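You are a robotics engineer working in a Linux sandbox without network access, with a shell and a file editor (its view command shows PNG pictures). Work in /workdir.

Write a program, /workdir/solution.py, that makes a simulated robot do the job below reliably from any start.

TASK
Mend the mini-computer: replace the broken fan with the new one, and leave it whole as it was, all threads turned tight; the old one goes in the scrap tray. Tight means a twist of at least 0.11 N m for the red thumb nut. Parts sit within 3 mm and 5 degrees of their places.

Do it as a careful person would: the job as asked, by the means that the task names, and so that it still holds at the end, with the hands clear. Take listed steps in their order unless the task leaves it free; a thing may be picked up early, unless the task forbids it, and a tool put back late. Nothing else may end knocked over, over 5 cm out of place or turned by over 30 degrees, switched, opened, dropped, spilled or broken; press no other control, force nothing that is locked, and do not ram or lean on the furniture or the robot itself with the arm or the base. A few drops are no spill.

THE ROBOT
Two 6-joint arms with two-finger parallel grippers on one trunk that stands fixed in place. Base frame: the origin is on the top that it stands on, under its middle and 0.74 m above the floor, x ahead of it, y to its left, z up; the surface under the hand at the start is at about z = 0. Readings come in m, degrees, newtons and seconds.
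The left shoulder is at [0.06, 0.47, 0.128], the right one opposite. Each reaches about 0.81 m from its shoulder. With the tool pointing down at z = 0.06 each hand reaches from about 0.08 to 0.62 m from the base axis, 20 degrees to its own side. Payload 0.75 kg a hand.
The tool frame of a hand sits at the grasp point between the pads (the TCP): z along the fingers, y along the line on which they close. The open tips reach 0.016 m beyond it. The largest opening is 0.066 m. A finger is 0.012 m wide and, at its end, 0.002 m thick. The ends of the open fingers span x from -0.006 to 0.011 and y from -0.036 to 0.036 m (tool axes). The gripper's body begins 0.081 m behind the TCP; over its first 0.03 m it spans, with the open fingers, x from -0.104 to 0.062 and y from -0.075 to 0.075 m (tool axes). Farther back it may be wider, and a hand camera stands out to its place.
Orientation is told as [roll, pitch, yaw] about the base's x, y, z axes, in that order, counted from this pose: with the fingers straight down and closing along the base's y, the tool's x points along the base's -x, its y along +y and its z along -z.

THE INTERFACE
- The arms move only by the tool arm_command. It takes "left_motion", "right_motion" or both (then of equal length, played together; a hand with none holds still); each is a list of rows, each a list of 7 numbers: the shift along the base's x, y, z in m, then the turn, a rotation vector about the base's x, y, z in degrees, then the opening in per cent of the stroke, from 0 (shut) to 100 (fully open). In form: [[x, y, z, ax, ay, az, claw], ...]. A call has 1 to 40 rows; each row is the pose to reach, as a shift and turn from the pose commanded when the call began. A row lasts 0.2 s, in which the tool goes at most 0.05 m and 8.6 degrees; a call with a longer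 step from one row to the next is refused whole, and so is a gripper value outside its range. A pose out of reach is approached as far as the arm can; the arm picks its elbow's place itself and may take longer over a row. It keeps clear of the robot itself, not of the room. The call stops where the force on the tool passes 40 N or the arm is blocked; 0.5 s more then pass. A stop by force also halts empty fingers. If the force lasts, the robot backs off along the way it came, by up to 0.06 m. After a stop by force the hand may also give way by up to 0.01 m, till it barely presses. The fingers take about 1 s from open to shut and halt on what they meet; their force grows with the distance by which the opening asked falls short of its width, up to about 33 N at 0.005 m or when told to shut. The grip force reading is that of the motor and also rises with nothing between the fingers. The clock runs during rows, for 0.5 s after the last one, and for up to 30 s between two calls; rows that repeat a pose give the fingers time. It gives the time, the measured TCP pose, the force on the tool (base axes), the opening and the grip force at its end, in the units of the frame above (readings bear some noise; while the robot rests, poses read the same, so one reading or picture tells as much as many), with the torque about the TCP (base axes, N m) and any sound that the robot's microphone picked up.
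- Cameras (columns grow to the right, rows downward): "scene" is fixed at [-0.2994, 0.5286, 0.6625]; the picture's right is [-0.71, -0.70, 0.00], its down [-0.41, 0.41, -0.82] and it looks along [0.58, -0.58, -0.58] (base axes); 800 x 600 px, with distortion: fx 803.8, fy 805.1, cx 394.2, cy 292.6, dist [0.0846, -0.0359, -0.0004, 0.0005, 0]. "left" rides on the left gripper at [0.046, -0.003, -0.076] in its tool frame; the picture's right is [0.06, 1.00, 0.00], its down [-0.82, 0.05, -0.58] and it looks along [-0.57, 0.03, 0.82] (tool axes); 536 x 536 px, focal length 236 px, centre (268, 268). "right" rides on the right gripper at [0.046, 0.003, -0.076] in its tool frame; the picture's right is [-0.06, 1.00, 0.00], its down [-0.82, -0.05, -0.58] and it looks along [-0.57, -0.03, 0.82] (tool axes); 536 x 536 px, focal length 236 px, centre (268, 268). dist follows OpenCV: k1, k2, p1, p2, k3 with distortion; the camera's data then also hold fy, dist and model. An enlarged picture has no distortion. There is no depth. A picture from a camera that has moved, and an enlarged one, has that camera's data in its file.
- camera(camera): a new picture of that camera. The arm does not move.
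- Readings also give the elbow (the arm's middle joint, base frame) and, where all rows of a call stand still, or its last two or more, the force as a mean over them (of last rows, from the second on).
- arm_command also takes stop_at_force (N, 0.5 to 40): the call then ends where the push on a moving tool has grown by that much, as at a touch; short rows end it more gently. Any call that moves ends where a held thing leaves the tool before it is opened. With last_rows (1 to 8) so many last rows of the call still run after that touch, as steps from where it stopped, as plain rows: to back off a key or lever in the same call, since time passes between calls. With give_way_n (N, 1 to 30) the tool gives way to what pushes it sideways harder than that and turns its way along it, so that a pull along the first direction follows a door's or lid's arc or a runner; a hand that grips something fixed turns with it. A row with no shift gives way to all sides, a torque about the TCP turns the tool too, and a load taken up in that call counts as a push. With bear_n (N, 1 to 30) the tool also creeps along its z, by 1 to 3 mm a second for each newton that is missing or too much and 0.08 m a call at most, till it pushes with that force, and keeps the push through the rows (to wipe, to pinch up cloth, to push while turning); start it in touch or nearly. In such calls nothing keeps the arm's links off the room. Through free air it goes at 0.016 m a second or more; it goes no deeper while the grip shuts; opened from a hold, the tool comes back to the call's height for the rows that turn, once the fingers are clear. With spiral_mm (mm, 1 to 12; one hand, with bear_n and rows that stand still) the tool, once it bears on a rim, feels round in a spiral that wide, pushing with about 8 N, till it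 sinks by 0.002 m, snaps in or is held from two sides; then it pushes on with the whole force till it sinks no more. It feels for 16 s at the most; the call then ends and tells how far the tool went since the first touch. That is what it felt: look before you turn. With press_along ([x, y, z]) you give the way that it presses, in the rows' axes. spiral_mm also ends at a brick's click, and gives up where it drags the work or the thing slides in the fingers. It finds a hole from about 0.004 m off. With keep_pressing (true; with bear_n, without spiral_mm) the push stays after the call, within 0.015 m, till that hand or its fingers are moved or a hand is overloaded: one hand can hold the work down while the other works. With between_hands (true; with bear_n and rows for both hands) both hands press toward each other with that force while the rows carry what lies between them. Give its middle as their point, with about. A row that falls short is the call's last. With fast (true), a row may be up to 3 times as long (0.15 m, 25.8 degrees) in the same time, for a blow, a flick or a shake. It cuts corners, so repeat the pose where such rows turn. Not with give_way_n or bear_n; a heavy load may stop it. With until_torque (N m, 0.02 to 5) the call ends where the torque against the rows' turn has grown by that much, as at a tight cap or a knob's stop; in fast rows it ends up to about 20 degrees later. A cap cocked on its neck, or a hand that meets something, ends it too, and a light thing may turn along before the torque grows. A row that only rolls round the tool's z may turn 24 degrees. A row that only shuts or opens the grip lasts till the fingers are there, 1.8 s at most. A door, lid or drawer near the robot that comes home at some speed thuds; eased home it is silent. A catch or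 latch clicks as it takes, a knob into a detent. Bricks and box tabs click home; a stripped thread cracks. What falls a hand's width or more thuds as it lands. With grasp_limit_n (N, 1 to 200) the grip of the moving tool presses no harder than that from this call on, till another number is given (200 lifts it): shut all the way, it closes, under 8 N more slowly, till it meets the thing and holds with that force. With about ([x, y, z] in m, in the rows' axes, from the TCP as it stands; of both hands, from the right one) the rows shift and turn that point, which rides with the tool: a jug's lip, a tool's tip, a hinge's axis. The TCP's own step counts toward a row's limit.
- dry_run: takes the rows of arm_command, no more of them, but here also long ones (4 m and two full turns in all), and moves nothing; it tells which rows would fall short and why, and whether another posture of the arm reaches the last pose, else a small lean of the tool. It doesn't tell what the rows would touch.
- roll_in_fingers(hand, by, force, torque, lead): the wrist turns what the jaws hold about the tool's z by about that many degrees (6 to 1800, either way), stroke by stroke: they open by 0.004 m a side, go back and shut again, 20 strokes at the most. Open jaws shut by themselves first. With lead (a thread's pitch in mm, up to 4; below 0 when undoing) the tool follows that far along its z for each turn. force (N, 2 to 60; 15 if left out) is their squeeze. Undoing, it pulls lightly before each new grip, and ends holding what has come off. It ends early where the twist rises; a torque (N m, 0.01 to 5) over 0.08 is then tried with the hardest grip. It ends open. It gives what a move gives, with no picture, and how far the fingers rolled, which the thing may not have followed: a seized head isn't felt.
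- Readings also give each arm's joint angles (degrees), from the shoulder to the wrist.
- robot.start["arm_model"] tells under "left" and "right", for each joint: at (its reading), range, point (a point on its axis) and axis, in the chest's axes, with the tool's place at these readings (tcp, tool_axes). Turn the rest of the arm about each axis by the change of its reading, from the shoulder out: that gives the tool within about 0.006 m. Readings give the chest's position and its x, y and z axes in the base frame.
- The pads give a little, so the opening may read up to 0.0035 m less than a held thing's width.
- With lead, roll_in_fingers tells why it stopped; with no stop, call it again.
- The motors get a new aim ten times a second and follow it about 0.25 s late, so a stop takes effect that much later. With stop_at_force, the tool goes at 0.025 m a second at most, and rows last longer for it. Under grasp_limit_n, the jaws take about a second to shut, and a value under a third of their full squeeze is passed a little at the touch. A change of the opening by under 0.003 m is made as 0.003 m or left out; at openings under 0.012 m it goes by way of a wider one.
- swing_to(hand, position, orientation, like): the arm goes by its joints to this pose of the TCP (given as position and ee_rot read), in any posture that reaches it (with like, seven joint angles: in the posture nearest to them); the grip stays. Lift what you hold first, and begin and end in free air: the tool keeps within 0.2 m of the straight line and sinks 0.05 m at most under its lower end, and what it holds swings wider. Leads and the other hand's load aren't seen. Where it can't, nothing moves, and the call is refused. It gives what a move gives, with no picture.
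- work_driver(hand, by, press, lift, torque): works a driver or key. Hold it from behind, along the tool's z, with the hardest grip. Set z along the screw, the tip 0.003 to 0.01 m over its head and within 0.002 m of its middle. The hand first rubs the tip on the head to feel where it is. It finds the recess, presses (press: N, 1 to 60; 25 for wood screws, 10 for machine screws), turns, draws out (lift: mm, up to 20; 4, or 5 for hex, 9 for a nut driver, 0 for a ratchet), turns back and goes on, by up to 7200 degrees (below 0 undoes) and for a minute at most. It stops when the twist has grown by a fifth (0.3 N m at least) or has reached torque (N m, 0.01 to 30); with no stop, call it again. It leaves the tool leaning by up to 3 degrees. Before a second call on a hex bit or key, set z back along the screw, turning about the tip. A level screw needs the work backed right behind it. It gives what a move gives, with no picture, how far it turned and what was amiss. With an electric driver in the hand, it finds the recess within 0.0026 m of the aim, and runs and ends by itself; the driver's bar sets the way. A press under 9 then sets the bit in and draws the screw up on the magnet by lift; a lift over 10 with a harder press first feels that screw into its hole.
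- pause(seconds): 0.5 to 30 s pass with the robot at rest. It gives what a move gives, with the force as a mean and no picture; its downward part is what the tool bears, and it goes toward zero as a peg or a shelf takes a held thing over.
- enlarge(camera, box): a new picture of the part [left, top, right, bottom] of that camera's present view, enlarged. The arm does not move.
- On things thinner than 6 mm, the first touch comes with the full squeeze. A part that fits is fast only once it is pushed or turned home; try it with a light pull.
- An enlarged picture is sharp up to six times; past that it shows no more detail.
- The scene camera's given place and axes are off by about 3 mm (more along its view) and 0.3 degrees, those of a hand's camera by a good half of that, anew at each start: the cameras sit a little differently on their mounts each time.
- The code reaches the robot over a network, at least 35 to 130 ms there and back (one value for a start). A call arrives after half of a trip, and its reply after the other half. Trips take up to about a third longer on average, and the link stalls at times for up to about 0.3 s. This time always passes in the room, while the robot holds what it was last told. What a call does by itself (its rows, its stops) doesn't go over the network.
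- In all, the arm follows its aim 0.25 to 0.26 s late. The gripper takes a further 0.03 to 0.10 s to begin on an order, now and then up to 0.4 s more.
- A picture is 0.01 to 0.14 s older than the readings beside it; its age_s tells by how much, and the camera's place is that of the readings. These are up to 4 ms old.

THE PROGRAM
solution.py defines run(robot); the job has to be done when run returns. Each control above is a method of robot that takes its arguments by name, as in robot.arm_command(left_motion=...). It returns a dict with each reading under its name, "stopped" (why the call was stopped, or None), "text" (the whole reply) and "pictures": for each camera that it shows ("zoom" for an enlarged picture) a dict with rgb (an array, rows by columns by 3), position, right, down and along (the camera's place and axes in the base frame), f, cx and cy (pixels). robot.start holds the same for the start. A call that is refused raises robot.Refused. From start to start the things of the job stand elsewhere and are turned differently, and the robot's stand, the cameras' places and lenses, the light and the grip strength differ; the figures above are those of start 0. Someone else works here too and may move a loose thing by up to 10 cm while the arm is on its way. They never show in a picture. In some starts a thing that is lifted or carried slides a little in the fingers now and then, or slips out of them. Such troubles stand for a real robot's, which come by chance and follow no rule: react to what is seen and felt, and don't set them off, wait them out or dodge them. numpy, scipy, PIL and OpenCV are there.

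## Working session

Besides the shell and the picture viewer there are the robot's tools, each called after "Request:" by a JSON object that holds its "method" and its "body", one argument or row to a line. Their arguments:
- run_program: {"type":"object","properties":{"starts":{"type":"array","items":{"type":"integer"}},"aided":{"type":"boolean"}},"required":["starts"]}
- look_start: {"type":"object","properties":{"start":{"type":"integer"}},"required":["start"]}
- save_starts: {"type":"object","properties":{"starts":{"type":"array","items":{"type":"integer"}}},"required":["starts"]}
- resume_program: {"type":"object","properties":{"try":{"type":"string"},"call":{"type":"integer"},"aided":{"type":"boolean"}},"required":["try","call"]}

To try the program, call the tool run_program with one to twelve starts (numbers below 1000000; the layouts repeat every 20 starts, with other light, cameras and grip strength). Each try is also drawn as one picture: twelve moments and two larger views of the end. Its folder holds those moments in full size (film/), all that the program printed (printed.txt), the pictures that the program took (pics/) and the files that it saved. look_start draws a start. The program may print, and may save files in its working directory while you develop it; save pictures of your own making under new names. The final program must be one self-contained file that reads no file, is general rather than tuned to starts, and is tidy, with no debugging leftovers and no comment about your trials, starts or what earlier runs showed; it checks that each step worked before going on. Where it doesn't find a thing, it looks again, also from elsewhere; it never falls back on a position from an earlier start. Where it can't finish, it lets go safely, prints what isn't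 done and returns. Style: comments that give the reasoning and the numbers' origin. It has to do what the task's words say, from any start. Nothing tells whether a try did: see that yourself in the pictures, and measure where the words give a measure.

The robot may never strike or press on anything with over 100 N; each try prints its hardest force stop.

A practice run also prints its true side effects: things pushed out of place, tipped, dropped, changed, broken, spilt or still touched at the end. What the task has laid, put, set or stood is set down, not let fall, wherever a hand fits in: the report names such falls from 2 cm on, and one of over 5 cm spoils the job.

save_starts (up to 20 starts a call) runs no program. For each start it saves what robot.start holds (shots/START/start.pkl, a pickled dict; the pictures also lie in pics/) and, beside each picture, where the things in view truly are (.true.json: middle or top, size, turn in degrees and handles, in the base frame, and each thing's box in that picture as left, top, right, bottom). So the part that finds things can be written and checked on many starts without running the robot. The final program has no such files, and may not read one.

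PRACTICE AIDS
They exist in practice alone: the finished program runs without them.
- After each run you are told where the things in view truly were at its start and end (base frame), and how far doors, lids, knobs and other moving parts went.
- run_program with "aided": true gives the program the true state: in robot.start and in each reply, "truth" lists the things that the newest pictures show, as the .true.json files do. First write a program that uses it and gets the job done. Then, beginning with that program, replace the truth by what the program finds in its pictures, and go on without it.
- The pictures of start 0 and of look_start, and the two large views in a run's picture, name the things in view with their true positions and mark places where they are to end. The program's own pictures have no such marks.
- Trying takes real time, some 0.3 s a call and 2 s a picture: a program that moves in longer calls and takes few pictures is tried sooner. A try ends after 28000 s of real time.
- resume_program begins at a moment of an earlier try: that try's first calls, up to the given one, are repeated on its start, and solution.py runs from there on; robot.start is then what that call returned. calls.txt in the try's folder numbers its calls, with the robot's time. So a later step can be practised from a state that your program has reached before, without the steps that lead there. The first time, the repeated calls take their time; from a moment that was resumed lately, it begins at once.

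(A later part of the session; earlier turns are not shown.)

```bash
cd /workdir && cat src/25_shapes.py
```

```text
# ---------------------------------------------------------------- the shapes (mm)

# The largest opening, and how far the finger tips reach beyond the TCP.
STROKE, TIPS = 66 * MM, 16 * MM


def finger_edges(width):
    """The outline of both fingers as their own camera sees them, in tool axes."""
    near_tip, far_tip = np.array([8.55, -0.09, 16.2]), np.array([-1.5, 0.07, 15.5])
    back, front = np.array([12.55, -12.6, -6.75]), np.array([-17.1, -4.33, -26.75])
    point, out, along = [], [], []
    for side in np.array([[1, 1, 1], [1, -1, 1]]):
        for a, b, o, t in ((near_tip, back, (1, 0, 1), np.linspace(0.06, 0.8, 20)),
                           (near_tip, far_tip, (0, 1, 0.3), np.linspace(0.2, 0.8, 8)),
                           (far_tip, front, (0, 1, 0), np.linspace(0.05, 0.95, 30))):
            point += list(((a + t[:, None] * (b - a)) * MM - [0, width / 2, 0]) * side)
            out += [o * side] * len(t)
            along += [(b - a) * side / norm(b - a)] * len(t)
    return Edges(point, out, LIGHTER, along=along)


def finger_bodies(width):
    """Corner points of two convex bodies that cover the fingers in their own camera's picture."""
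    corners = np.array([[8.6, 0, 16.2], [-1.5, 0, 15.5], [14, -12.6, -6.8], [14, -80, -6.8],
                        [-25, -6.5, -48], [-25, -80, -48]]) * MM - [0, width / 2, 0]
    return [corners, corners * [1, -1, 1]]


def finger_points(width):
    """Points on the fingers, in tool axes. They are wedges that end 2 mm thick."""
    return np.array([(x, side * (width / 2 / MM + y), 16 - back)
                     for back in (0, 4, 8, 12, 17, 23, 30, 38, 48, 60) for side in (-1, 1)
                     for x in (-3 - 0.37 * back, 3, 10) for y in (0, 2 + 0.5 * back)]) * MM


# Points on the gripper's body, on its camera and on the wrist, in tool axes.
HAND_POINTS = np.array(
    [(x, y, z) for x in (-104, -65, -20, 20, 62) for y in (-70, -25, 25, 70) for z in (-81, -111)]
    + [(70, y, -70) for y in (-25, 25)]
    + [(x, y, z) for x in (-45, 45) for y in (-45, 45) for z in (-160, -220)]) * MM


class Shape:
    """What a thing looks like from one side. Its origin is the middle of its other side.

    outline is searched for and detail only helps the last fit. period (degrees) is the turn after
    which it looks the same, 0 if it is round. half and height give a box round it, and blocks, as
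    (x, y, half length, half width, top), a closer model. sure is the match from which a fit needs
    no second thought; under least it is taken for chance. A patch of stripes is searched for by its outline, with the gaps closed, or
    the fit would lock on to the wrong stripe. grip holds the width between the pads, the finger
    tips' height and how far off its middle the thing can be taken."""

    def __init__(self, outline, detail, period, half, height, sure,
                 blocks=None, striped=None, blue=None, grip=(0, 0, 0)):
        self.outline = outline + striped if striped else outline
        self.edges = outline + detail if detail else outline
        self.period, self.sure, self.least, self.blue = period, sure, 0.85 * sure, blue
        self.stripes = 4.5 * MM if striped else 0
        self.width, self.tips, self.play = np.array(grip) * MM
        self.blocks = np.array(blocks or [(0, 0, *np.broadcast_to(half, 2), height)]) * MM
        self.top = self.blocks[:, 4].max()
        corners = np.array([[1, 1], [1, -1], [-1, -1], [-1, 1]]) * half
        if not period:
            corners = circle(half, 0, ANY, n=12).point[:, :2] / MM
        self.radius = norm(corners[0]) * MM
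        self.body = np.array([[*c, z] for c in corners for z in (0, height)]) * MM
        self.cloud = np.mgrid[-1:1:4j, -1:1:4j, 0:1:2j].reshape(3, -1).T * self.body.max(0)
        self.grain = np.clip(self.radius / 14, 2 * MM, 4 * MM)


def walls(x, y, top):
    """The blocks of four walls, 3 mm thick, with these outer half sizes."""
    return [block for side in (-1, 1) for block in
            ((side * (x - 1.5), 0, 1.5, y, top), (0, side * (y - 1.5), x, 1.5, top))]


def grille():
    """The lid's eleven bright bars, 1.8 mm wide and 4.5 mm apart, in a ring of 25 mm radius."""
    point, out = [], []
    for x in np.arange(-5, 6) * 4.5:
        half = np.sqrt(25 ** 2 - x ** 2)
        for side in (-1, 1):
            point += [(x + side * 0.9, y * half, 16.8) for y in (-0.6, 0.6)]
            point += [(x, side * half, 17)]
            out += [(side, 0, 0)] * 2 + [(x / 25, side * half / 25, 0)]
    return Edges(np.array(point) * MM, out, -LIGHTER)


def fan_shape(label_tone, blue):
    """A fan is known by its hub's label and its four screw holes, whatever it lies on. The
    finger tips stay 7 mm up, since its seat in the case has a rim."""
    outline = rectangle(25, 12, ANY, corner=5, n=8) + circle(8.2, 12, label_tone, n=32)
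    holes = [circle(1.65, 12, LIGHTER, at=(x, y), n=8) for x in (-20.3, 20.3) for y in (-20.3, 20.3)]
    return Shape(sum(holes, outline), circle(23.4, 12, ANY, n=32), 90, 25, 12, 0.58,
                 blue=blue, grip=(50, 7, 12))


def far_fan_shape(label_tone, blue):
    """From afar a fan's holes don't show."""
    outline = rectangle(25, 12, LIGHTER, drop=12, corner=5, n=16) + circle(8.2, 12, label_tone, n=24)
    return Shape(outline, circle(23.4, 12, ANY, n=24), 90, 25, 12, 0.6, blue=blue)


STUDS = [(58, 58), (-58, -58)]
# A nut rises by this much, in turns of 0.8 mm, before it is off its thread.
THREAD, PITCH = 5 * MM, 0.8 * MM
STUD_SHAPE = Shape(circle(2.5, 7.2, -LIGHTER, drop=7.2, n=24), None, 0, 2.5, 8, 0.5)
NUT_SHAPE = Shape(circle(8.7, 13.2, -REDDER, drop=13.2, n=32) + circle(2.8, 14, WARMER, n=16),
                  circle(8.2, 14, ANY, n=32), 0, 9, 14, 0.55, grip=(17.5, 2.5, 0))
CASE_SHAPE = Shape(
    rectangle(67, 42, LIGHTER - BLUER / 4),
    sum((circle(5.9, 42, -LIGHTER, at=stud, n=16) for stud in STUDS), rectangle(70, 42, ANY, n=16)),
    180, 70, 53, 0.65,
    blocks=[(0, 0, 70, 70, 11), (0, 0, 28, 28, 27.5), *walls(70, 70, 42),
            *[(*stud, half, half, top) for stud in STUDS for half, top in ((6, 42), (2.5, 53))]])
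# The lid is taken by the round boss in its middle, and the duct by the ring on its square foot.
LID_EDGES = rectangle(70, 3, LIGHTER - BLUER / 2, drop=3)
LID_SHAPE = Shape(LID_EDGES, grille(), 180, 70, 3, 0.8, striped=circle(24.5, 17, -LIGHTER, n=64),
                  blocks=[(0, 0, 70, 70, 3), (0, 0, 25, 25, 17)], grip=(56, 6.5, 0))
DUCT_SHAPE = Shape(rectangle(27.5, 5.5, ANY, drop=5.5, n=16) + circle(21, 17, LIGHTER, n=32),
                   circle(23.7, 17, -LIGHTER, n=24), 90, 27.5, 17, 0.62, grip=(47.4, 8, 0))
# From afar only the nuts tell which of the lid's diagonals is which.
SHUT_SHAPE = Shape(sum((circle(8.6, 16.2, -REDDER, drop=13.2, at=stud, n=24) for stud in STUDS),
                       LID_EDGES), None, 180, 70, 3, 0.75)
NEW_FAN_SHAPE, FAR_NEW_FAN_SHAPE = fan_shape(BLUER, True), far_fan_shape(BLUER, True)
OLD_FAN_SHAPE, FAR_OLD_FAN_SHAPE = fan_shape(-LIGHTER, False), far_fan_shape(-LIGHTER, False)
TRAY_FLOOR = 4 * MM
TRAY_SHAPE = Shape(rectangle((54.5, 47), 26, -REDDER, drop=21.5, corner=12), None,
                   180, (55, 47.5), 26, 0.8, blocks=[(0, 0, 55, 47.5, 4), *walls(55, 47.5, 26)])
```

```bash
cd /workdir && cat src/30_kin.py src/40_arm.py src/45_eye.py
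```

```text
# ---------------------------------------------------------------- the arms' kinematics

class Chain:
    """An arm's six joints (the model's third is fixed); angles in degrees."""

    def __init__(self, model, chest):
        self.used = [i for i, (low, high) in enumerate(model["range"]) if high > low]
        self.at, self.range = (np.array(model[k], float)[self.used] for k in ("at", "range"))
        self.axis = np.array(model["axis"], float)[self.used]
        self.axis /= norm(self.axis, axis=1, keepdims=True)
        self.point = np.array(model["point"])[self.used] + chest
        self.tool = from_axes(model["tool_axes"], np.array(model["tcp"]) + chest)

    def frames(self, q):
        """The tool's pose, and each joint's axis and a point on it."""
        T, axes, points = np.eye(4), [], []
        turns = Rotation.from_rotvec(self.axis * (q - self.at)[:, None], degrees=True).as_matrix()
        for R, axis, point in zip(turns, self.axis, self.point):
            axes.append(T[:3, :3] @ axis)
            points.append(apply(T, point))
            step = np.eye(4)
            step[:3, :3], step[:3, 3] = R, point - R @ point
            T = T @ step
        return T @ self.tool, np.array(axes), np.array(points)

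    def forward(self, q):
        return self.frames(q)[0]

    def jacobian(self, q):
        """The tool's shift (m) and turn (degrees) for one degree of each joint."""
        T, axes, points = self.frames(q)
        return np.vstack([np.radians(np.cross(axes, T[:3, 3] - points)).T, axes.T])

    def inverse(self, T, q):
        """The angles nearest to q that give pose T, or None. The roll may lie outside its range."""
        for _ in range(60):
            step = gap(self.forward(q), T)
            if norm(step[:3]) < 1e-6 and norm(step[3:]) < 1e-3:
                return q
            step = np.linalg.lstsq(self.jacobian(q), step, rcond=1e-9)[0]
            q = q + step * min(1, 20 / abs(step).max())
            q = np.r_[np.clip(q[:5], *self.range[:5].T), wrap(q[5])]
        return None


# ---------------------------------------------------------------- moving an arm

class Mishap(Exception):
    """A step didn't work, but may be tried again."""


class Link:
    """The robot with its latest readings and the sounds so far."""

    def __init__(self, robot):
        self.robot, self.reading, self.heard = robot, dict(robot.start), ""

    def call(self, control, **arguments):
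        reply = getattr(self.robot, control)(**arguments)
        self.reading.update(reply)
        self.heard += str(reply.get("heard") or "")
        return reply


# How far each joint trails its aim through friction, in degrees; refined while the arm moves.
FRICTION = np.array([0.15, 0.8, 0.4, 0.17, 0.17, 0.15])
# Any move also ends about 0.5 mm and 0.15 degrees off by chance; this is as much for each joint.
SCATTER = np.array([0.1, 0.14, 0.2, 0.16, 0.2, 0.15])


class Mover:
    """Brings an arm's read pose to where it is wanted.

    A joint comes to rest short of its aim by its sag under gravity plus its friction against the
    way it came. Both are estimated after each free move, and the next aim leads by as much."""

    def __init__(self, link, side):
        self.link, self.side = link, side
        self.chain = Chain(link.reading["arm_model"][side], np.array(link.reading["chest position"]))
        self.lag = np.c_[np.zeros(6), FRICTION]
        self.lag_spread = np.array([np.diag([1.0, (0.3 * f) ** 2]) for f in FRICTION])
        self.command = pose(self.value("position")) @ FINGERS_DOWN
        self.command_known = False
        self.opening = STROKE

    def value(self, name):
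        return self.link.reading[f"{self.side}_{name}"]

    @property
    def read(self):
        T = pose(self.value("position"))
        T[:3, :3] = Rotation.from_euler("xyz", self.value("ee_rot"), degrees=True).as_matrix()
        return T @ FINGERS_DOWN

    @property
    def joints(self):
        told = np.array(self.value("joint angles"), float)[self.chain.used]
        exact = self.chain.inverse(self.read, told)
        return told if exact is None else exact

    def send(self, poses, **options):
        """Command these poses, one to a row, in as few calls as may be. Gives the last reply."""
        while True:
            # A rotation vector from the call's first pose is only unique below half a turn.
            rows = []
            for T in poses[:40]:
                step = gap(self.command, T)
                if norm(step[3:]) > 165:
                    break
                rows.append([*step.tolist(), float(100 * self.opening / STROKE)])
            reply = self.link.call("arm_command", **{f"{self.side}_motion": rows}, **options)
            if reply["stopped"]:
                self.command = self.chain.forward(self.joints + self.lag[:, 0])
                self.command_known = False
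                self.lag_spread[:, 0, 0] += 0.3
                return reply
            self.command, poses = poses[len(rows) - 1], poses[len(rows):]
            if not poses:
                return reply

    def drive(self, q, step=0.03, free=True, **options):
        """Move the joints evenly to q, with the tool going about step (m) in a row."""
        start = self.joints
        way = np.sign(q - start) * (abs(q - start) > 0.3 * SCATTER)
        lead = self.lag[:, 0] + way * self.lag[:, 1]
        length = norm(gap(self.chain.forward(start), self.chain.forward(q))[:3])
        poses = [self.command]
        for share in np.linspace(0, 1, 2 + int(max(length / step, abs(q - start).max() / 7)))[1:]:
            last = poses[-1]
            leg = gap(last, self.chain.forward(start + share * (q - start) + lead))
            rows = 1 + int(max(norm(leg[:3]) / 0.048, norm(leg[3:]) / 8.4))
            poses += [moved(last, leg * (k + 1) / rows) for k in range(rows)]
        reply = self.send(poses[1:], **options)
        if free and not reply["stopped"]:
            self.learn(start, way, q + lead)
        return reply

    def learn(self, start, way, aim):
        """One Kalman step on each joint's sag and friction."""
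        now = self.joints
        travel = abs(now - start)
        for j in range(6):
            came = way[j] or np.sign(now[j] - start[j]) * (travel[j] > 0.15)
            # The load on the joints changes with the whole posture.
            drift = min(1.0, 0.03 + 0.025 * travel[1:5].max() + 0.002 * travel[5]) * FRICTION[j]
            self.lag_spread[j] += np.diag([drift + 0.01, 0.2 * drift]) ** 2
            if came:
                h, P = np.array([1.0, came]), self.lag_spread[j]
                gain = P @ h / (h @ P @ h + SCATTER[j] ** 2)
                self.lag[j] += gain * (aim[j] - now[j] - h @ self.lag[j])
                self.lag_spread[j] = P - np.outer(gain, h @ P)
        self.lag[:, 1] = np.clip(self.lag[:, 1], 0.6 * FRICTION, 1.6 * FRICTION)

    def get_in_step(self):
        """After a stop the commanded pose is only roughly known; a swing on the spot sets it."""
        if not self.command_known:
            T = self.chain.forward(self.joints + self.lag[:, 0])
            angles = Rotation.from_matrix((T @ FINGERS_DOWN)[:3, :3]).as_euler("xyz", degrees=True)
            try:
                self.link.call("swing_to", hand=self.side, position=T[:3, 3].tolist(),
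                               orientation=angles.tolist(), like=list(self.value("joint angles")))
            except self.link.robot.Refused:
                return
            self.command, self.command_known = T, True
            self.lag_spread[:, 0, 0] += 0.3

    def relax(self):
        """Aim each joint at where it is, so that none is on the point of slipping."""
        return self.drive(self.joints, free=False)

    def roll(self, angle, pace=23.0, **options):
        """Turn the last joint alone, anticlockwise as seen from above."""
        rows = 1 + int(abs(angle) / pace)
        return self.send([self.command @ spun(-angle * (k + 1) / rows) for k in range(rows)], **options)

    def set_fingers(self, opening, **options):
        self.opening = min(opening, STROKE)
        self.send([self.command], **options)
        return self.value("grip_width")


# The part of a hand camera's picture that holds the finger tips and what lies between them.
CLOSE_UP = [118, 30, 418, 330]
# The wrist is 0.2 m behind the TCP, and the arm is straight when it is 0.605 m from the shoulder.
WRIST, STRETCH = 0.2, 0.598
# So this is how far out an arm can work on the case with its fingers straight down.
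REACH = 0.57
# The roll joint ends at 175 degrees.
ROLL = 165


class ArmError:
    """What was measured at one place: the tool's true height and tilt (about and across the arm's
    line) less the read ones, with the doubt in both."""

    def __init__(self, place, value, height_doubt, tilt_doubt):
        self.place, self.value = place, value
        self.height_doubt, self.tilt_doubt = height_doubt, tilt_doubt

    def way_to(self, T):
        """How far the TCP and the wrist have to go from this place to T."""
        change = T - self.place
        return norm([apart(self.place, T), 0.5 * change[2, 3], WRIST * norm(change[:3, 2])])


class Arm(Mover):
    """An arm that corrects its read pose by what its own camera sees.

    The tool truly lies some millimetres and degrees from where it is read, by an error that
    changes little within one work place. Its sideways part cancels, because each thing is seen by
    the hand that takes it. Its height and tilt are measured on things that rest level."""

    def __init__(self, link, side):
        super().__init__(link, side)
        self.shoulder = pose(self.chain.point[0] * [1, 1, 0])
        self.home = flat(0.30, 0.9 * self.shoulder[1, 3], 0.25, 0) @ FINGERS_DOWN
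        # grip is the load's pose in the tool frame.
        self.load, self.grip, self.grip_seen = None, np.eye(4), False
        self.error = ArmError(self.read, np.zeros(3), 4 * MM, 2.5)
        self.errors = [self.error]
        # The camera sits a little differently on its mount each time; the fingers show how.
        picture = link.reading["pictures"][side]
        told_mount = inv(self.read) @ View.told_pose(picture)
        fingers = refine(View(picture, told_mount), finger_edges(self.value("grip_width")),
                         np.eye(4), 6 * MM, [2 * MM] * 3 + [0.2] * 3)
        self.mount = inv(fingers.pose) @ told_mount

    def error_axes(self, T):
        """Turns an error's value into a step for moved."""
        out = (T[:3, 3] - self.shoulder[:3, 3]) * [1, 1, 0] / apart(T, self.shoulder)
        return np.array([[*UP, 0, 0, 0], [0, 0, 0, *out], [0, 0, 0, *np.cross(UP, out)]]).T

    def corrected(self, T, sign=1):
        return moved(T, sign * self.error_axes(T) @ self.error.value)

    @property
    def tool(self):
        return self.corrected(self.read)

    def recall_error(self, T):
        self.error = min(self.errors, key=lambda error: error.way_to(T))

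    def reaches(self, T, margin=0.0):
        return 0.2 < apart(T, self.shoulder) < REACH - margin

    def within(self, T, reach):
        """T, drawn in toward the shoulder if it lies beyond this reach."""
        inward = (self.shoulder - T)[:3, 3] * [1, 1, 0]
        return pose(inward * max(1 - reach / norm(inward), 0)) @ T

    def stretch(self, T):
        return norm(drawn_back(self.corrected(T, -1), WRIST)[:3, 3] - self.chain.point[1])

    def solve(self, T):
        """The joint angles for tool pose T, or None."""
        if self.stretch(T) > STRETCH:
            return None
        q = self.chain.inverse(self.corrected(T, -1), self.joints)
        return q if q is not None and abs(q[5]) < ROLL + 8 else None

    def solve_leaning(self, T):
        """As solve, with the fingers leaning outward by as much as the arm's reach calls for."""
        for lean in (*range(6), *range(6, 46, 3)):
            q = self.solve(moved(T, -lean * self.error_axes(T)[:, 2]))
            if q is not None:
                return q
        raise Mishap(f"a pose is out of the {self.side} arm's reach")

    def go(self, T, **options):
        return self.drive(self.solve_leaning(T), **options)

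    def send(self, poses, **options):
        start = self.tool
        reply = super().send(poses, **options)
        if self.load and self.value("grip_width") < 0.6 * self.load.shape.width:
            # The arm stops a quarter of a second late, so the part lies back along its way.
            part, self.load = self.load, None
            back = (start - self.tool)[:3, 3]
            back *= min(1, 0.045 / (norm(back) + MM))
            part.lay(levelled(pose(back) @ self.tool @ self.grip, 0))
            raise Missing(part, "slipped out of the fingers")
        if reply["stopped"] and "until_torque" not in options:
            raise Mishap(f"the {self.side} arm was stopped ({reply['stopped']})")
        return reply

    def settle(self, T, tolerance, lever=0.03, height=MM):
        """Go to T, anew till nothing within lever of the TCP is off sideways by over tolerance.
        Each try comes from behind, so that the joints' friction acts the same way each time."""
        for _ in range(6):
            miss = gap(np.eye(4), inv(T) @ self.tool)
            sideways = np.hypot(norm(miss[:2]), np.radians(miss[5]) * lever)
            if sideways < tolerance and abs(miss[2]) < height and norm(miss[3:]) < 1.2:
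                break
            if miss[2] > -4 * MM:
                self.go(drawn_back(T, 6 * MM), step=0.01)
            self.go(T, step=0.01)

    def lower(self, T, above, below, up=UP):
        """Lower the tool in steps from above over T until it touches something, to below under T
        at the most. Gives how far over T it stands.

        The arm gives 1 mm for 2 to 4 N, so a touch shows as a growing force or as a shortfall."""
        idle = None
        for height in np.arange(above, -below - 2.9 * MM, -3 * MM):
            self.go(pose(height * up) @ T, free=False)
            over, push = (self.tool - T)[:3, 3] @ up, self.value("ft_force") @ up
            idle = push if idle is None else idle
            if over - height > 3.5 * MM or (over - height > 1.5 * MM and push - idle > 4):
                break
        return over

    def view(self, box=None):
        """A picture from where the hand is, with the fingers marked as hiding the room."""
        reply = (self.link.call("enlarge", camera=self.side, box=box) if box
                 else self.link.call("camera", camera=self.side))
        picture, = reply["pictures"].values()
        # The picture's own place is off by an error of its own, so the tool's pose is used instead.
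        tool = self.tool
        view = View(picture, tool @ self.mount)
        for body in finger_bodies(self.value("grip_width")):
            view.hide(apply(tool, body))
        if self.load:
            self.inspect_load(view, tool)
        return view

    def inspect_load(self, view, tool):
        """Measure how the load sits in the fingers, and mark it as hiding the room."""
        shape, fits = self.load.shape, []
        for slack in (1, 4, 10):
            doubt = [min(slack, 5) * MM] * 3 + [0.7 * slack] * 3
            fits.append(locate(view, shape, tool @ self.grip, np.array(doubt)))
            if fits[-1].match > shape.sure:
                break
        # A wider search has to do clearly better, since it has more to go wrong on.
        fit = fits[np.argmax([fit.match * 0.93 ** i for i, fit in enumerate(fits)])]
        self.grip_seen = fit.match > 0.65 * shape.sure
        if self.grip_seen:
            self.grip = inv(tool) @ fit.pose
        view.hide(apply(tool @ self.grip, shape.body))

    def doubt(self, T, shift, turn):
        """The doubt in a thing at T as this hand sees it. The error changes by about 1 mm and
        0.3 degrees for each 50 mm that the hand has gone since it was measured."""
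        way = self.error.way_to(self.read)
        tilt = np.hypot(self.error.tilt_doubt, 6 * way)
        height = norm([self.error.height_doubt, 0.02 * way, np.radians(tilt) * apart(T, self.read)])
        return np.array([shift, shift, height, tilt, tilt, turn])

    def level_by(self, view, fit, height, tilt=True):
        """Correct the arm's error and the view so that the fitted thing lies at its height and,
        with tilt, level. Gives the thing's pose."""
        tool, spread = view.pose @ inv(self.mount), np.sqrt(np.diag(fit.spread))
        step = np.r_[0, 0, 0, np.degrees(np.cross(fit.pose[:3, 2], UP)) * tilt]
        step[2] = height - (moved(tool, step) @ inv(tool) @ fit.pose)[2, 3]
        view.pose = moved(tool, step) @ self.mount
        tilt_doubt = max(*spread[3:5], 0.3) if tilt else self.doubt(tool, 0, 0)[3]
        height_doubt = max(spread[2], 0.5 * MM, np.radians(tilt_doubt) * apart(tool, fit.pose))
        value = self.error.value + step @ self.error_axes(tool)
        self.error = ArmError(tool, value, height_doubt, tilt_doubt)
        self.errors = [e for e in self.errors if e.way_to(tool) > 0.04] + [self.error]
        return levelled(moved(tool, step) @ inv(tool) @ fit.pose, height)
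```

```bash
cd /workdir && cat src/50_bench.py src/55_look.py
```

```text
# ---------------------------------------------------------------- the things

class Missing(Mishap):
    """A thing isn't where it was thought to be."""

    def __init__(self, thing, what="isn't where it was"):
        super().__init__(f"the {thing.name} {what}")
        thing.lost = True


class Thing:
    """A thing that lies on the bench, or on another thing with which it then moves. It is askew
    when it lies at a slant or on something where it doesn't belong."""

    def __init__(self, name, shape):
        self.name, self.shape = name, shape
        # Till it is found, it counts as lying off the bench.
        self.lay(pose((2, 0, 0)))
        self.lost, self.was_seen, self.searches = True, False, 0

    @property
    def pose(self):
        return self.on.pose @ self.local if self.on else self.local

    def lay(self, local, on=None, askew=False):
        self.local, self.on, self.askew = local, on, askew
        self.lost, self.was_seen = False, True

    def seen_at(self, T):
        if self.on:
            self.on.seen_at(T @ inv(self.local))
        else:
            self.lay(T)

    def relief(self, points, margin):
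        """Its height at these points, or 0 beside it. It is taken as wider by margin."""
        T, blocks = self.pose, self.shape.blocks
        if self.askew:
            cloud = apply(T, self.shape.cloud)
            low, high = cloud.min(0), cloud.max(0)
            T, blocks = pose((low + high) / 2 * [1, 1, 0]), np.array([[0, 0, *(high - low)[:2] / 2, high[2]]])
        off = abs(apply(inv(T), points)[..., None, :2] - blocks[:, :2])
        return ((off < blocks[:, 2:4] + margin).all(-1) * (T[2, 3] + blocks[:, 4])).max(-1)


class Part(Thing):
    """A thing that is taken, with its seat in the case, how far over that it first meets the case
    (mm) and how far it is screwed down from there. While it is flipped, its shape and pose are
    those of its underside."""

    def __init__(self, name, shape, underside, seat, entry, thread=0.0):
        super().__init__(name, shape)
        self.other_side, self.flipped = underside, False
        self.seat, self.entry, self.thread = pose(np.array(seat) * MM), entry * MM, thread
        # Whether it was found to be snapped in or screwed tight.
        self.fast = False

    def turn_over(self):
        """Describe it by its other side."""
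        self.local = self.local @ pose((0, 0, self.shape.top), (180, 0, 0))
        self.shape, self.other_side, self.flipped = self.other_side, self.shape, not self.flipped

    @property
    def opening(self):
        """The fingers' opening on their way to it; there is less room round a fallen part."""
        return min(self.shape.width + (12 if self.askew else 18) * MM, STROKE)

    def grasp(self, yaw, lean=0, aside=0):
        """The tool's pose in the part's frame, leaning about the line on which the fingers close.
        The pads' middle is 2.5 mm from the TCP, but a nut has to sit on the roll axis."""
        ahead = 2.5 * MM if self.shape.period else 0.3 * MM
        height = self.shape.tips + 2.5 * MM * abs(np.sin(np.radians(lean)))
        return (flat(0, 0, height, yaw) @ pose((aside, 0, 0), (0, lean, 0))
                @ FINGERS_DOWN @ pose((-ahead, 0, -TIPS)))

    def grasps(self, square):
        """The grasps with their costs, the plainest first. The hand's camera looks along the
        fingers at 27 degrees, so it would lose sight of the part at a greater negative lean."""
        # With its corner toward the hand's camera, the lid leaves two sides of the case in view.
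        yaws = np.arange(0, 360, 90 if self.shape.period else 45) + 45 * (self.shape is LID_SHAPE)
        leans = [0] if square else [0, 15, -15, 30, -30, 42, 55, 70, 85]
        asides = {0} if square else {0, self.shape.play, -self.shape.play}
        return sorted(((abs(lean) / 45 + abs(aside) / 0.02, self.grasp(yaw, lean, aside))
                       for yaw in yaws for lean in leans for aside in asides), key=lambda pair: pair[0])


# ---------------------------------------------------------------- the bench, and getting about on it

# The bench top in front of the robot, as a grid of cells.
CELL = 5 * MM
CELLS = np.mgrid[-20:125, -125:126, 0:1][..., 0].transpose(1, 2, 0) * CELL
# An awkwardness that rules a pose out.
IMPOSSIBLE = 15


def at_cells(grid, points):
    i = np.round((points[..., :2] - CELLS[0, 0, :2]) / CELL).astype(int)
    return grid[np.clip(i[..., 0], 0, grid.shape[0] - 1), np.clip(i[..., 1], 0, grid.shape[1] - 1)]


def cells_from(arm, offset=0):
    return norm(CELLS + offset - arm.shoulder[:3, 3], axis=-1)


class Bench:
    """Where the things are, where there is room, and how a hand gets from place to place."""

    def __init__(self, robot):
        self.link = Link(robot)
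        self.arms = [Arm(self.link, side) for side in ("left", "right")]
        self.case, self.tray = Thing("case", CASE_SHAPE), Thing("scrap tray", TRAY_SHAPE)
        self.lid = Part("lid", LID_SHAPE, None, (0, 0, 42), 11)
        self.duct = Part("air duct", DUCT_SHAPE, None, (0, 0, 32), 4)
        self.old_fan = Part("broken fan", OLD_FAN_SHAPE, None, (0, 0, 24), 3.5)
        self.new_fan = Part("new fan", NEW_FAN_SHAPE, None, (0, 0, 24), 3.5)
        # A nut's seat is where it rests loose on its thread's start.
        self.nuts = [Part("thumb nut", NUT_SHAPE, None, (*stud, 50), 3, THREAD) for stud in STUDS]
        for part in (self.lid, self.duct, self.old_fan):
            part.lay(part.seat, self.case)
        for nut in self.nuts:
            nut.lay(raised(nut.seat, -THREAD), self.case)
        self.things = [self.case, self.tray, self.lid, self.duct, self.old_fan, self.new_fan, *self.nuts]
        # The cells seen to be bare, and those with something on them that isn't part of the job.
        self.bare, self.strange = np.zeros((2, *CELLS.shape[:2]), bool)

    def ground(self, points, margin, but=None):
        """The height of the known things at these points, without one and what lies on it."""
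        loads = [arm.load for arm in self.arms]
        return np.max([thing.relief(points, margin) for thing in self.things
                       if thing not in loads and not (but and but in (thing, thing.on))], axis=0)

    def spare_room(self, thing, yaw):
        """For each cell, the room that would be left round a thing put there at this yaw."""
        own_place = (thing.relief(CELLS, 0.025) > 0) & (self.ground(CELLS, 0.025, thing) == 0)
        # The trunk stands at the origin, and a hand needs room beside it.
        free = (self.bare | own_place) & (self.ground(CELLS, 0, thing) == 0) & (norm(CELLS, axis=-1) > 0.085)
        outside, inside = (cv2.distanceTransform(np.pad(cells, 1).astype(np.uint8), cv2.DIST_L2, 5)
                           for cells in (free, ~free))
        room = (outside - inside)[1:-1, 1:-1] * CELL
        under = np.mgrid[-1:1:5j, -1:1:5j, 0:1].reshape(3, -1).T * thing.shape.body.max(0)
        return at_cells(room, CELLS[:, :, None] + apply(spun(yaw), under)).min(-1) - 0.012

    def spot(self, part, giver, taker):
        """A free place near a part, where giver can set it down and taker work on it, or None."""
        yaw, small = yaw_of(self.case.pose), part is not self.lid
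        spare = self.spare_room(part, yaw)
        # The fingers stand out beyond a small part, by up to 28 mm.
        cost = (norm(CELLS - part.pose[:3, 3] * [1, 1, 0], axis=-1)
                - 3 * np.minimum(spare, 0.025 + 0.016 * small) - small * 20 * np.minimum(spare, 0.016))
        cost[spare <= 0] = np.inf
        # A hand that leans gets farther, but what is seated in the case has to be taken squarely.
        for arm, farthest in ((giver, REACH + 0.07 * (not part.on)), (taker, REACH - 0.01)):
            reach = cells_from(arm)
            cost += 2 * np.maximum(reach - 0.48, 0) + 20 * np.maximum(reach - REACH + 0.028, 0)
            cost[(reach < 0.24) | (reach > farthest)] = np.inf
        if giver is taker is self.arms[0]:
            # What both arms reach stays free for handing things over.
            cost += 2 * np.maximum(REACH + part.shape.radius + 0.03 - cells_from(self.arms[1]), 0)
        return flat(*CELLS.reshape(-1, 3)[cost.argmin()], yaw) if cost.min() < np.inf else None

    def awkwardness(self, arm, T, part, limit=IMPOSSIBLE):
        """How much a tool pose, with the fingers open round a part, crowds the things about it and
        the arm's own limits. Up to about 1 it is comfortable; from limit on it isn't worked out."""
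        fingers, hand = apply(T, finger_points(part.opening)), apply(T, HAND_POINTS)
        cost = ((tilt_of(T @ FINGERS_DOWN) / 45) ** 2 + (max(arm.stretch(T) - 0.572, 0) / 0.015) ** 2
                + 3 * at_cells(self.strange, fingers).mean() + 2 * at_cells(self.strange, hand).mean()
                + max(0.06 - norm(hand[:, :2], axis=1).min(), 0) / 0.01)
        if cost < limit:
            cost += max((self.ground(hand, 0.02, part) - hand[:, 2]).max() + 0.01, 0) / 0.003
        for margin, weight in ((0, 3), (2 * MM, 1.5), (5 * MM, 0.5)):
            if cost < limit:
                depth = (self.ground(fingers, margin, part) - fingers[:, 2]).max()
                cost += weight * np.clip(depth / (4 * MM), 0, 1.5)
        q = arm.solve(T) if cost < limit else None
        return np.inf if q is None or abs(q[5]) > ROLL - 5 else cost + 0.3 * (q[5] / ROLL) ** 2

    def safe_height(self, arm, T):
        """How high the TCP has to go to T, so that the hand and its load pass 14 mm over all."""
        points = [finger_points(arm.value("grip_width")), HAND_POINTS]
        points = np.vstack(points + ([apply(arm.grip, arm.load.shape.cloud)] if arm.load else []))
        start, end, height = arm.joints, arm.solve_leaning(T), 0.0
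        for q in np.linspace(start, end, 2 + int(apart(arm.tool, T) / 0.03 + abs(end - start).max() / 20)):
            tool = arm.corrected(arm.chain.forward(q))
            at = apply(tool, points)
            height = max(height, tool[2, 3] + (self.ground(at, 0.03) - at[:, 2]).max())
        return height + 0.014

    def travel(self, arm, T):
        """Take the tool to T over the things on the way, but no higher than they call for."""
        here = arm.tool
        if apart(here, T) > 0.015 or norm(gap(here, T)[3:]) > 10:
            low = self.safe_height(arm, T)
            if here[2, 3] < low:
                arm.go(raised(here, low - here[2, 3]))
            arm.get_in_step()
            if max(here[2, 3], T[2, 3]) > 0.2:
                # The way from and to home leads over tall things that aren't part of the job.
                end = arm.within(here if T[2, 3] > 0.2 else T, 0.48)
                arm.go(raised(end, 0.19 - end[2, 3]))
            arm.recall_error(T)
            if T[2, 3] < low:
                arm.go(raised(T, low - T[2, 3]))
        arm.go(T)

    def go_home(self, arm):
        if norm(gap(arm.tool, arm.home)[:3]) > 0.03:
            self.travel(arm, arm.home)

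    def clear_for(self, arm):
        """Only one arm works at a time; the other waits at home."""
        for other in self.arms:
            if other is not arm:
                self.go_home(other)

    def arm_for(self, *places):
        """The first arm that reaches all these places with its fingers straight down, or None."""
        for margin in (0.025, 0):
            for arm in self.arms:
                if all(arm.reaches(T, margin) for T in places):
                    return arm
        return None

    def nearest_arm(self, T):
        return min(self.arms, key=lambda arm: apart(arm.shoulder, T))


# ---------------------------------------------------------------- finding the things

def bare_cells(view):
    """The cells that show as bare bench: the largest patch of the picture without any edge."""
    light = np.log(cv2.GaussianBlur(view.smooth, (0, 0), 1.2)).mean(-1)
    steep = np.hypot(*(cv2.Sobel(light, -1, *d) / 8 for d in ((1, 0), (0, 1))))
    even = cv2.erode(((steep < 0.016) & (view.hidden == 0)).astype(np.uint8), np.ones((3, 3)))
    k, seen = view.index(view.project(CELLS))
    patch = cv2.connectedComponents(even, connectivity=4)[1].ravel()[k] * seen
    return patch == 1 + np.bincount(patch.ravel(), minlength=2)[1:].argmax()


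def box_round(view, point, radius):
    """The square of a picture that shows all within radius of a point."""
    half = min(radius / view.pixel_size(point), view.size[0] / 2)
    middle = np.clip(view.project(point), half, view.size - half)
    return [int(v) for v in (*(middle - half), *(middle + half))]


class Sight(Bench):
    """Finds the things, and keeps their poses up to date."""

    def landmark(self, thing):
        """The thing whose fit tells best where this one is."""
        if self.case in (thing, thing.on):
            return self.lid if self.lid.on else self.case
        return thing

    def without_twin(self, view, thing):
        """The view with the other nut hidden, so that one isn't taken for the other."""
        for nut in self.nuts:
            if thing in self.nuts and nut is not thing and not nut.lost:
                view.hide(apply(nut.pose, nut.shape.body * [1.3, 1.3, 1]))
        return view

    def survey(self):
        """With both hands out of the way, map the bare bench and find what is lost."""
        for arm in self.arms:
            self.go_home(arm)
        scene = View(self.link.call("camera", camera="scene")["pictures"]["scene"])
        bare = np.any([bare_cells(view) for view in [scene] + [arm.view() for arm in self.arms]], axis=0)
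        self.bare = cv2.morphologyEx(bare.astype(np.uint8), cv2.MORPH_CLOSE, np.ones((3, 3))) > 0
        for thing in self.things:
            if thing.lost:
                thing.searches += 1
                if not (isinstance(thing, Part) and thing.was_seen and self.hunt(thing)):
                    self.find(thing, scene)
        self.strange = ~self.bare & (self.ground(CELLS, 0.03) == 0)

    def find(self, thing, scene):
        """Search all the work area for a thing that lies level: in the scene picture, then from
        the hands at several places. The scene picture, which may mislead, is left out every other time."""
        mark = self.landmark(thing)
        shape = {NEW_FAN_SHAPE: FAR_NEW_FAN_SHAPE, OLD_FAN_SHAPE: FAR_OLD_FAN_SHAPE}.get(mark.shape, mark.shape)
        if mark is self.lid and all(nut.on for nut in self.nuts):
            shape = SHUT_SHAPE
        height = mark.pose[2, 3] if mark.on else 0
        # Once the case is known, its two diagonals mustn't be mixed up.
        turn = 12 if self.case in (mark, mark.on) and not all(nut.on for nut in self.nuts) else 90
        places = [None] * (thing.searches % 2) + [(0.25, 0.2), (0.38, 0.25), (0.2, 0.05), (0.36, 0.05),
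                                                  (0.2, -0.1), (0.36, -0.12), (0.25, 0.38)]
        for place in places:
            guess = flat(*(place or (0.28, 0.06)), height, yaw_of(mark.pose))
            view, doubt = scene, [0.12, 0.12, 3 * MM, 0.4, 0.4, turn]
            if place:
                arm = self.nearest_arm(guess)
                self.clear_for(arm)
                arm.set_fingers(STROKE)
                self.travel(arm, flat(*place, 0.18, 0) @ FINGERS_DOWN)
                view, doubt = arm.view(), arm.doubt(guess, 0.06, turn)
            fit = locate(self.without_twin(view, thing), shape, guess, doubt)
            if fit.match > 0.9 * shape.sure and fit.shown > 0.6:
                mark.seen_at(levelled(fit.pose, height))
                return
        raise Missing(thing, "is nowhere to be seen")

    def hunt(self, part):
        """Search for a part in any pose round where it fell or was last seen: from above, then
        from all sides. Gives whether it was found."""
        arm, (x, y) = self.nearest_arm(part.pose), part.pose[:2, 3]
        arm = self.arms[0] if self.arms[0].reaches(part.pose) else arm
        point, radius = np.array([x, y, 0.02]), 0.1 if part.searches % 3 else 0.16
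        self.clear_for(arm)
        arm.set_fingers(STROKE)
        # The camera looks under the gripper's body, so from the side that body is toward the part.
        above, aside = ([flat(x, y, 0.16, yaw + 50 * part.searches) @ FINGERS_DOWN @ pose((off, 0, 0))
                         for yaw in (0, 180, 90, 270)] for off in (0, 0.12))
        poses = [[arm.within(T, REACH - 0.035) for T in group] for group in (above, aside)]
        above, aside = ([T for T in group if self.awkwardness(arm, T, part) < 4] for group in poses)
        best = None
        for T in above[:2] + aside:
            self.travel(arm, T)
            view = arm.view()
            self.level(arm, view)
            view = self.without_twin(arm.view(box_round(view, point, radius + part.shape.radius / 2)), part)
            for shape in filter(None, (part.shape, part.other_side)):
                fit = locate_askew(view, shape, point, radius)
                lowest = apply(fit.pose, shape.body)[:, 2].min()
                score = fit.match / shape.sure * (fit.shown > 0.55 and -0.015 < lowest < 0.065)
                if score > (best[0] if best else 0.9):
                    best = score, shape, fit.pose
            if best and best[0] > 1.15:
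                break
        if best:
            _, shape, T = best
            if shape is not part.shape:
                part.turn_over()
            self.note(part, max((T @ spun(yaw) for yaw in range(0, 360, shape.period or 360)),
                                key=lambda T: np.sum((T * part.pose)[:3, :3])))
        return bool(best)

    def nearest_seat(self, part, T):
        """The place on its thread that is nearest to a part at T, in the case's frame."""
        return raised(part.seat, np.clip(T[2, 3] - part.seat[2, 3], -part.thread, 0))

    def misfit(self, part, T):
        """How far a part at T is from its seat, in shares of the 3 mm and 5 degrees allowed."""
        miss = gap(self.case.pose @ self.nearest_seat(part, T), T)
        yaw = wrap(miss[5], part.shape.period) if part.shape.period else 0
        return max(norm(miss[:2]) / (3 * MM), abs(miss[2]) / (3 * MM), tilt_of(T) / 5, abs(yaw) / 5)

    def note(self, part, T):
        """Take a part to lie at T: in its seat, flat on the bench, or askew."""
        if not part.flipped and self.misfit(part, T) < 1:
            part.lay(self.nearest_seat(part, T), self.case)
        elif tilt_of(T) < 7 and abs(T[2, 3]) < 8 * MM and not self.ground(T[:3, 3], 0, part):
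            part.lay(levelled(T, 0))
        else:
            part.lay(T, askew=True)

    def level(self, arm, view):
        """Correct the arm's error by the case or the tray, if one of them is well in view."""
        for large in (self.landmark(self.case), self.tray):
            fit = locate(view, large.shape, large.pose, arm.doubt(large.pose, 8 * MM, 3))
            if fit.match > large.shape.sure and fit.shown > 0.6:
                large.seen_at(arm.level_by(view, fit, large.pose[2, 3]))
                break

    def give_up_on(self, arm, thing):
        """A thing doesn't show in its place. Either it has left the case, or the case has moved."""
        if thing.on is self.case and thing is not self.landmark(self.case):
            before = self.case.pose
            self.look(arm, self.case, 4 * MM)
            if apart(before, self.case.pose) < 8 * MM:
                thing.lay(thing.pose, askew=True)
                thing.fast = False
        raise Missing(thing.on or thing)

    def look(self, arm, thing, shift=2 * MM, mark=None):
        """Correct a thing's pose, and the arm's error, by a picture from where the hand is."""
        mark = mark or self.landmark(thing)
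        shape = mark.shape
        view = self.without_twin(arm.view(CLOSE_UP if mark in self.nuts else None), mark)
        # A small thing's own fit is too poor in tilt, so a large one nearby has to give it.
        small = shape.radius < 0.05
        if mark not in self.nuts and (mark.askew or small and arm.doubt(mark.pose, 0, 0)[3] > 1):
            self.level(arm, view)
        if mark.askew:
            fit = locate(view, shape, mark.pose, np.array([shift] * 3 + [1000 * shift] * 3))
            if fit.match < shape.sure:
                fit = max(fit, locate_askew(view, shape, mark.pose[:3, 3], 0.03), key=Fit.worth)
        else:
            steady = np.where(small, [1, 1, 1, 0.1, 0.1, 1], 1)
            fit = locate(view, shape, mark.pose, arm.doubt(mark.pose, shift, 2 + 300 * shift) * steady)
            if fit.match < shape.sure:
                # Someone may have moved it by up to 0.1 m.
                far = locate(view, shape, mark.pose, [0.04, 0.04, 4 * MM, 2.5, 2.5, 12] * steady)
                if far.shown > 0.3 and far.match > (shape.sure if far.shown > 0.55 else 0.93):
                    fit = far
        if fit.match < shape.least or fit.shown < 0.1:
            self.give_up_on(arm, mark)
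        if mark.askew:
            mark.lay(fit.pose, askew=True)
        else:
            mark.seen_at(arm.level_by(view, fit, mark.pose[2, 3], tilt=not small))
        return view

    def overlook(self, arm, T):
        """Take a hand, turned as in T, to where its camera sees the whole case, and look."""
        T = pose(self.case.pose[:3, 3] + 0.15 * UP - T[:3, 3]) @ T @ pose((-0.01, 0, 0))
        self.travel(arm, arm.within(T, REACH - 0.025))
        return self.look(arm, self.case, 8 * MM)

    def check_seat(self, part, view):
        """Make sure by this view that a part lies in its seat."""
        fit = locate(view, part.shape, part.pose, np.array([2 * MM, 2 * MM, 2 * MM, 2, 2, 3]))
        if fit.match < part.shape.least or self.misfit(part, fit.pose) > 1:
            part.lay(fit.pose, askew=True)
            part.fast = False
            raise Missing(part, "doesn't lie in its place")
```

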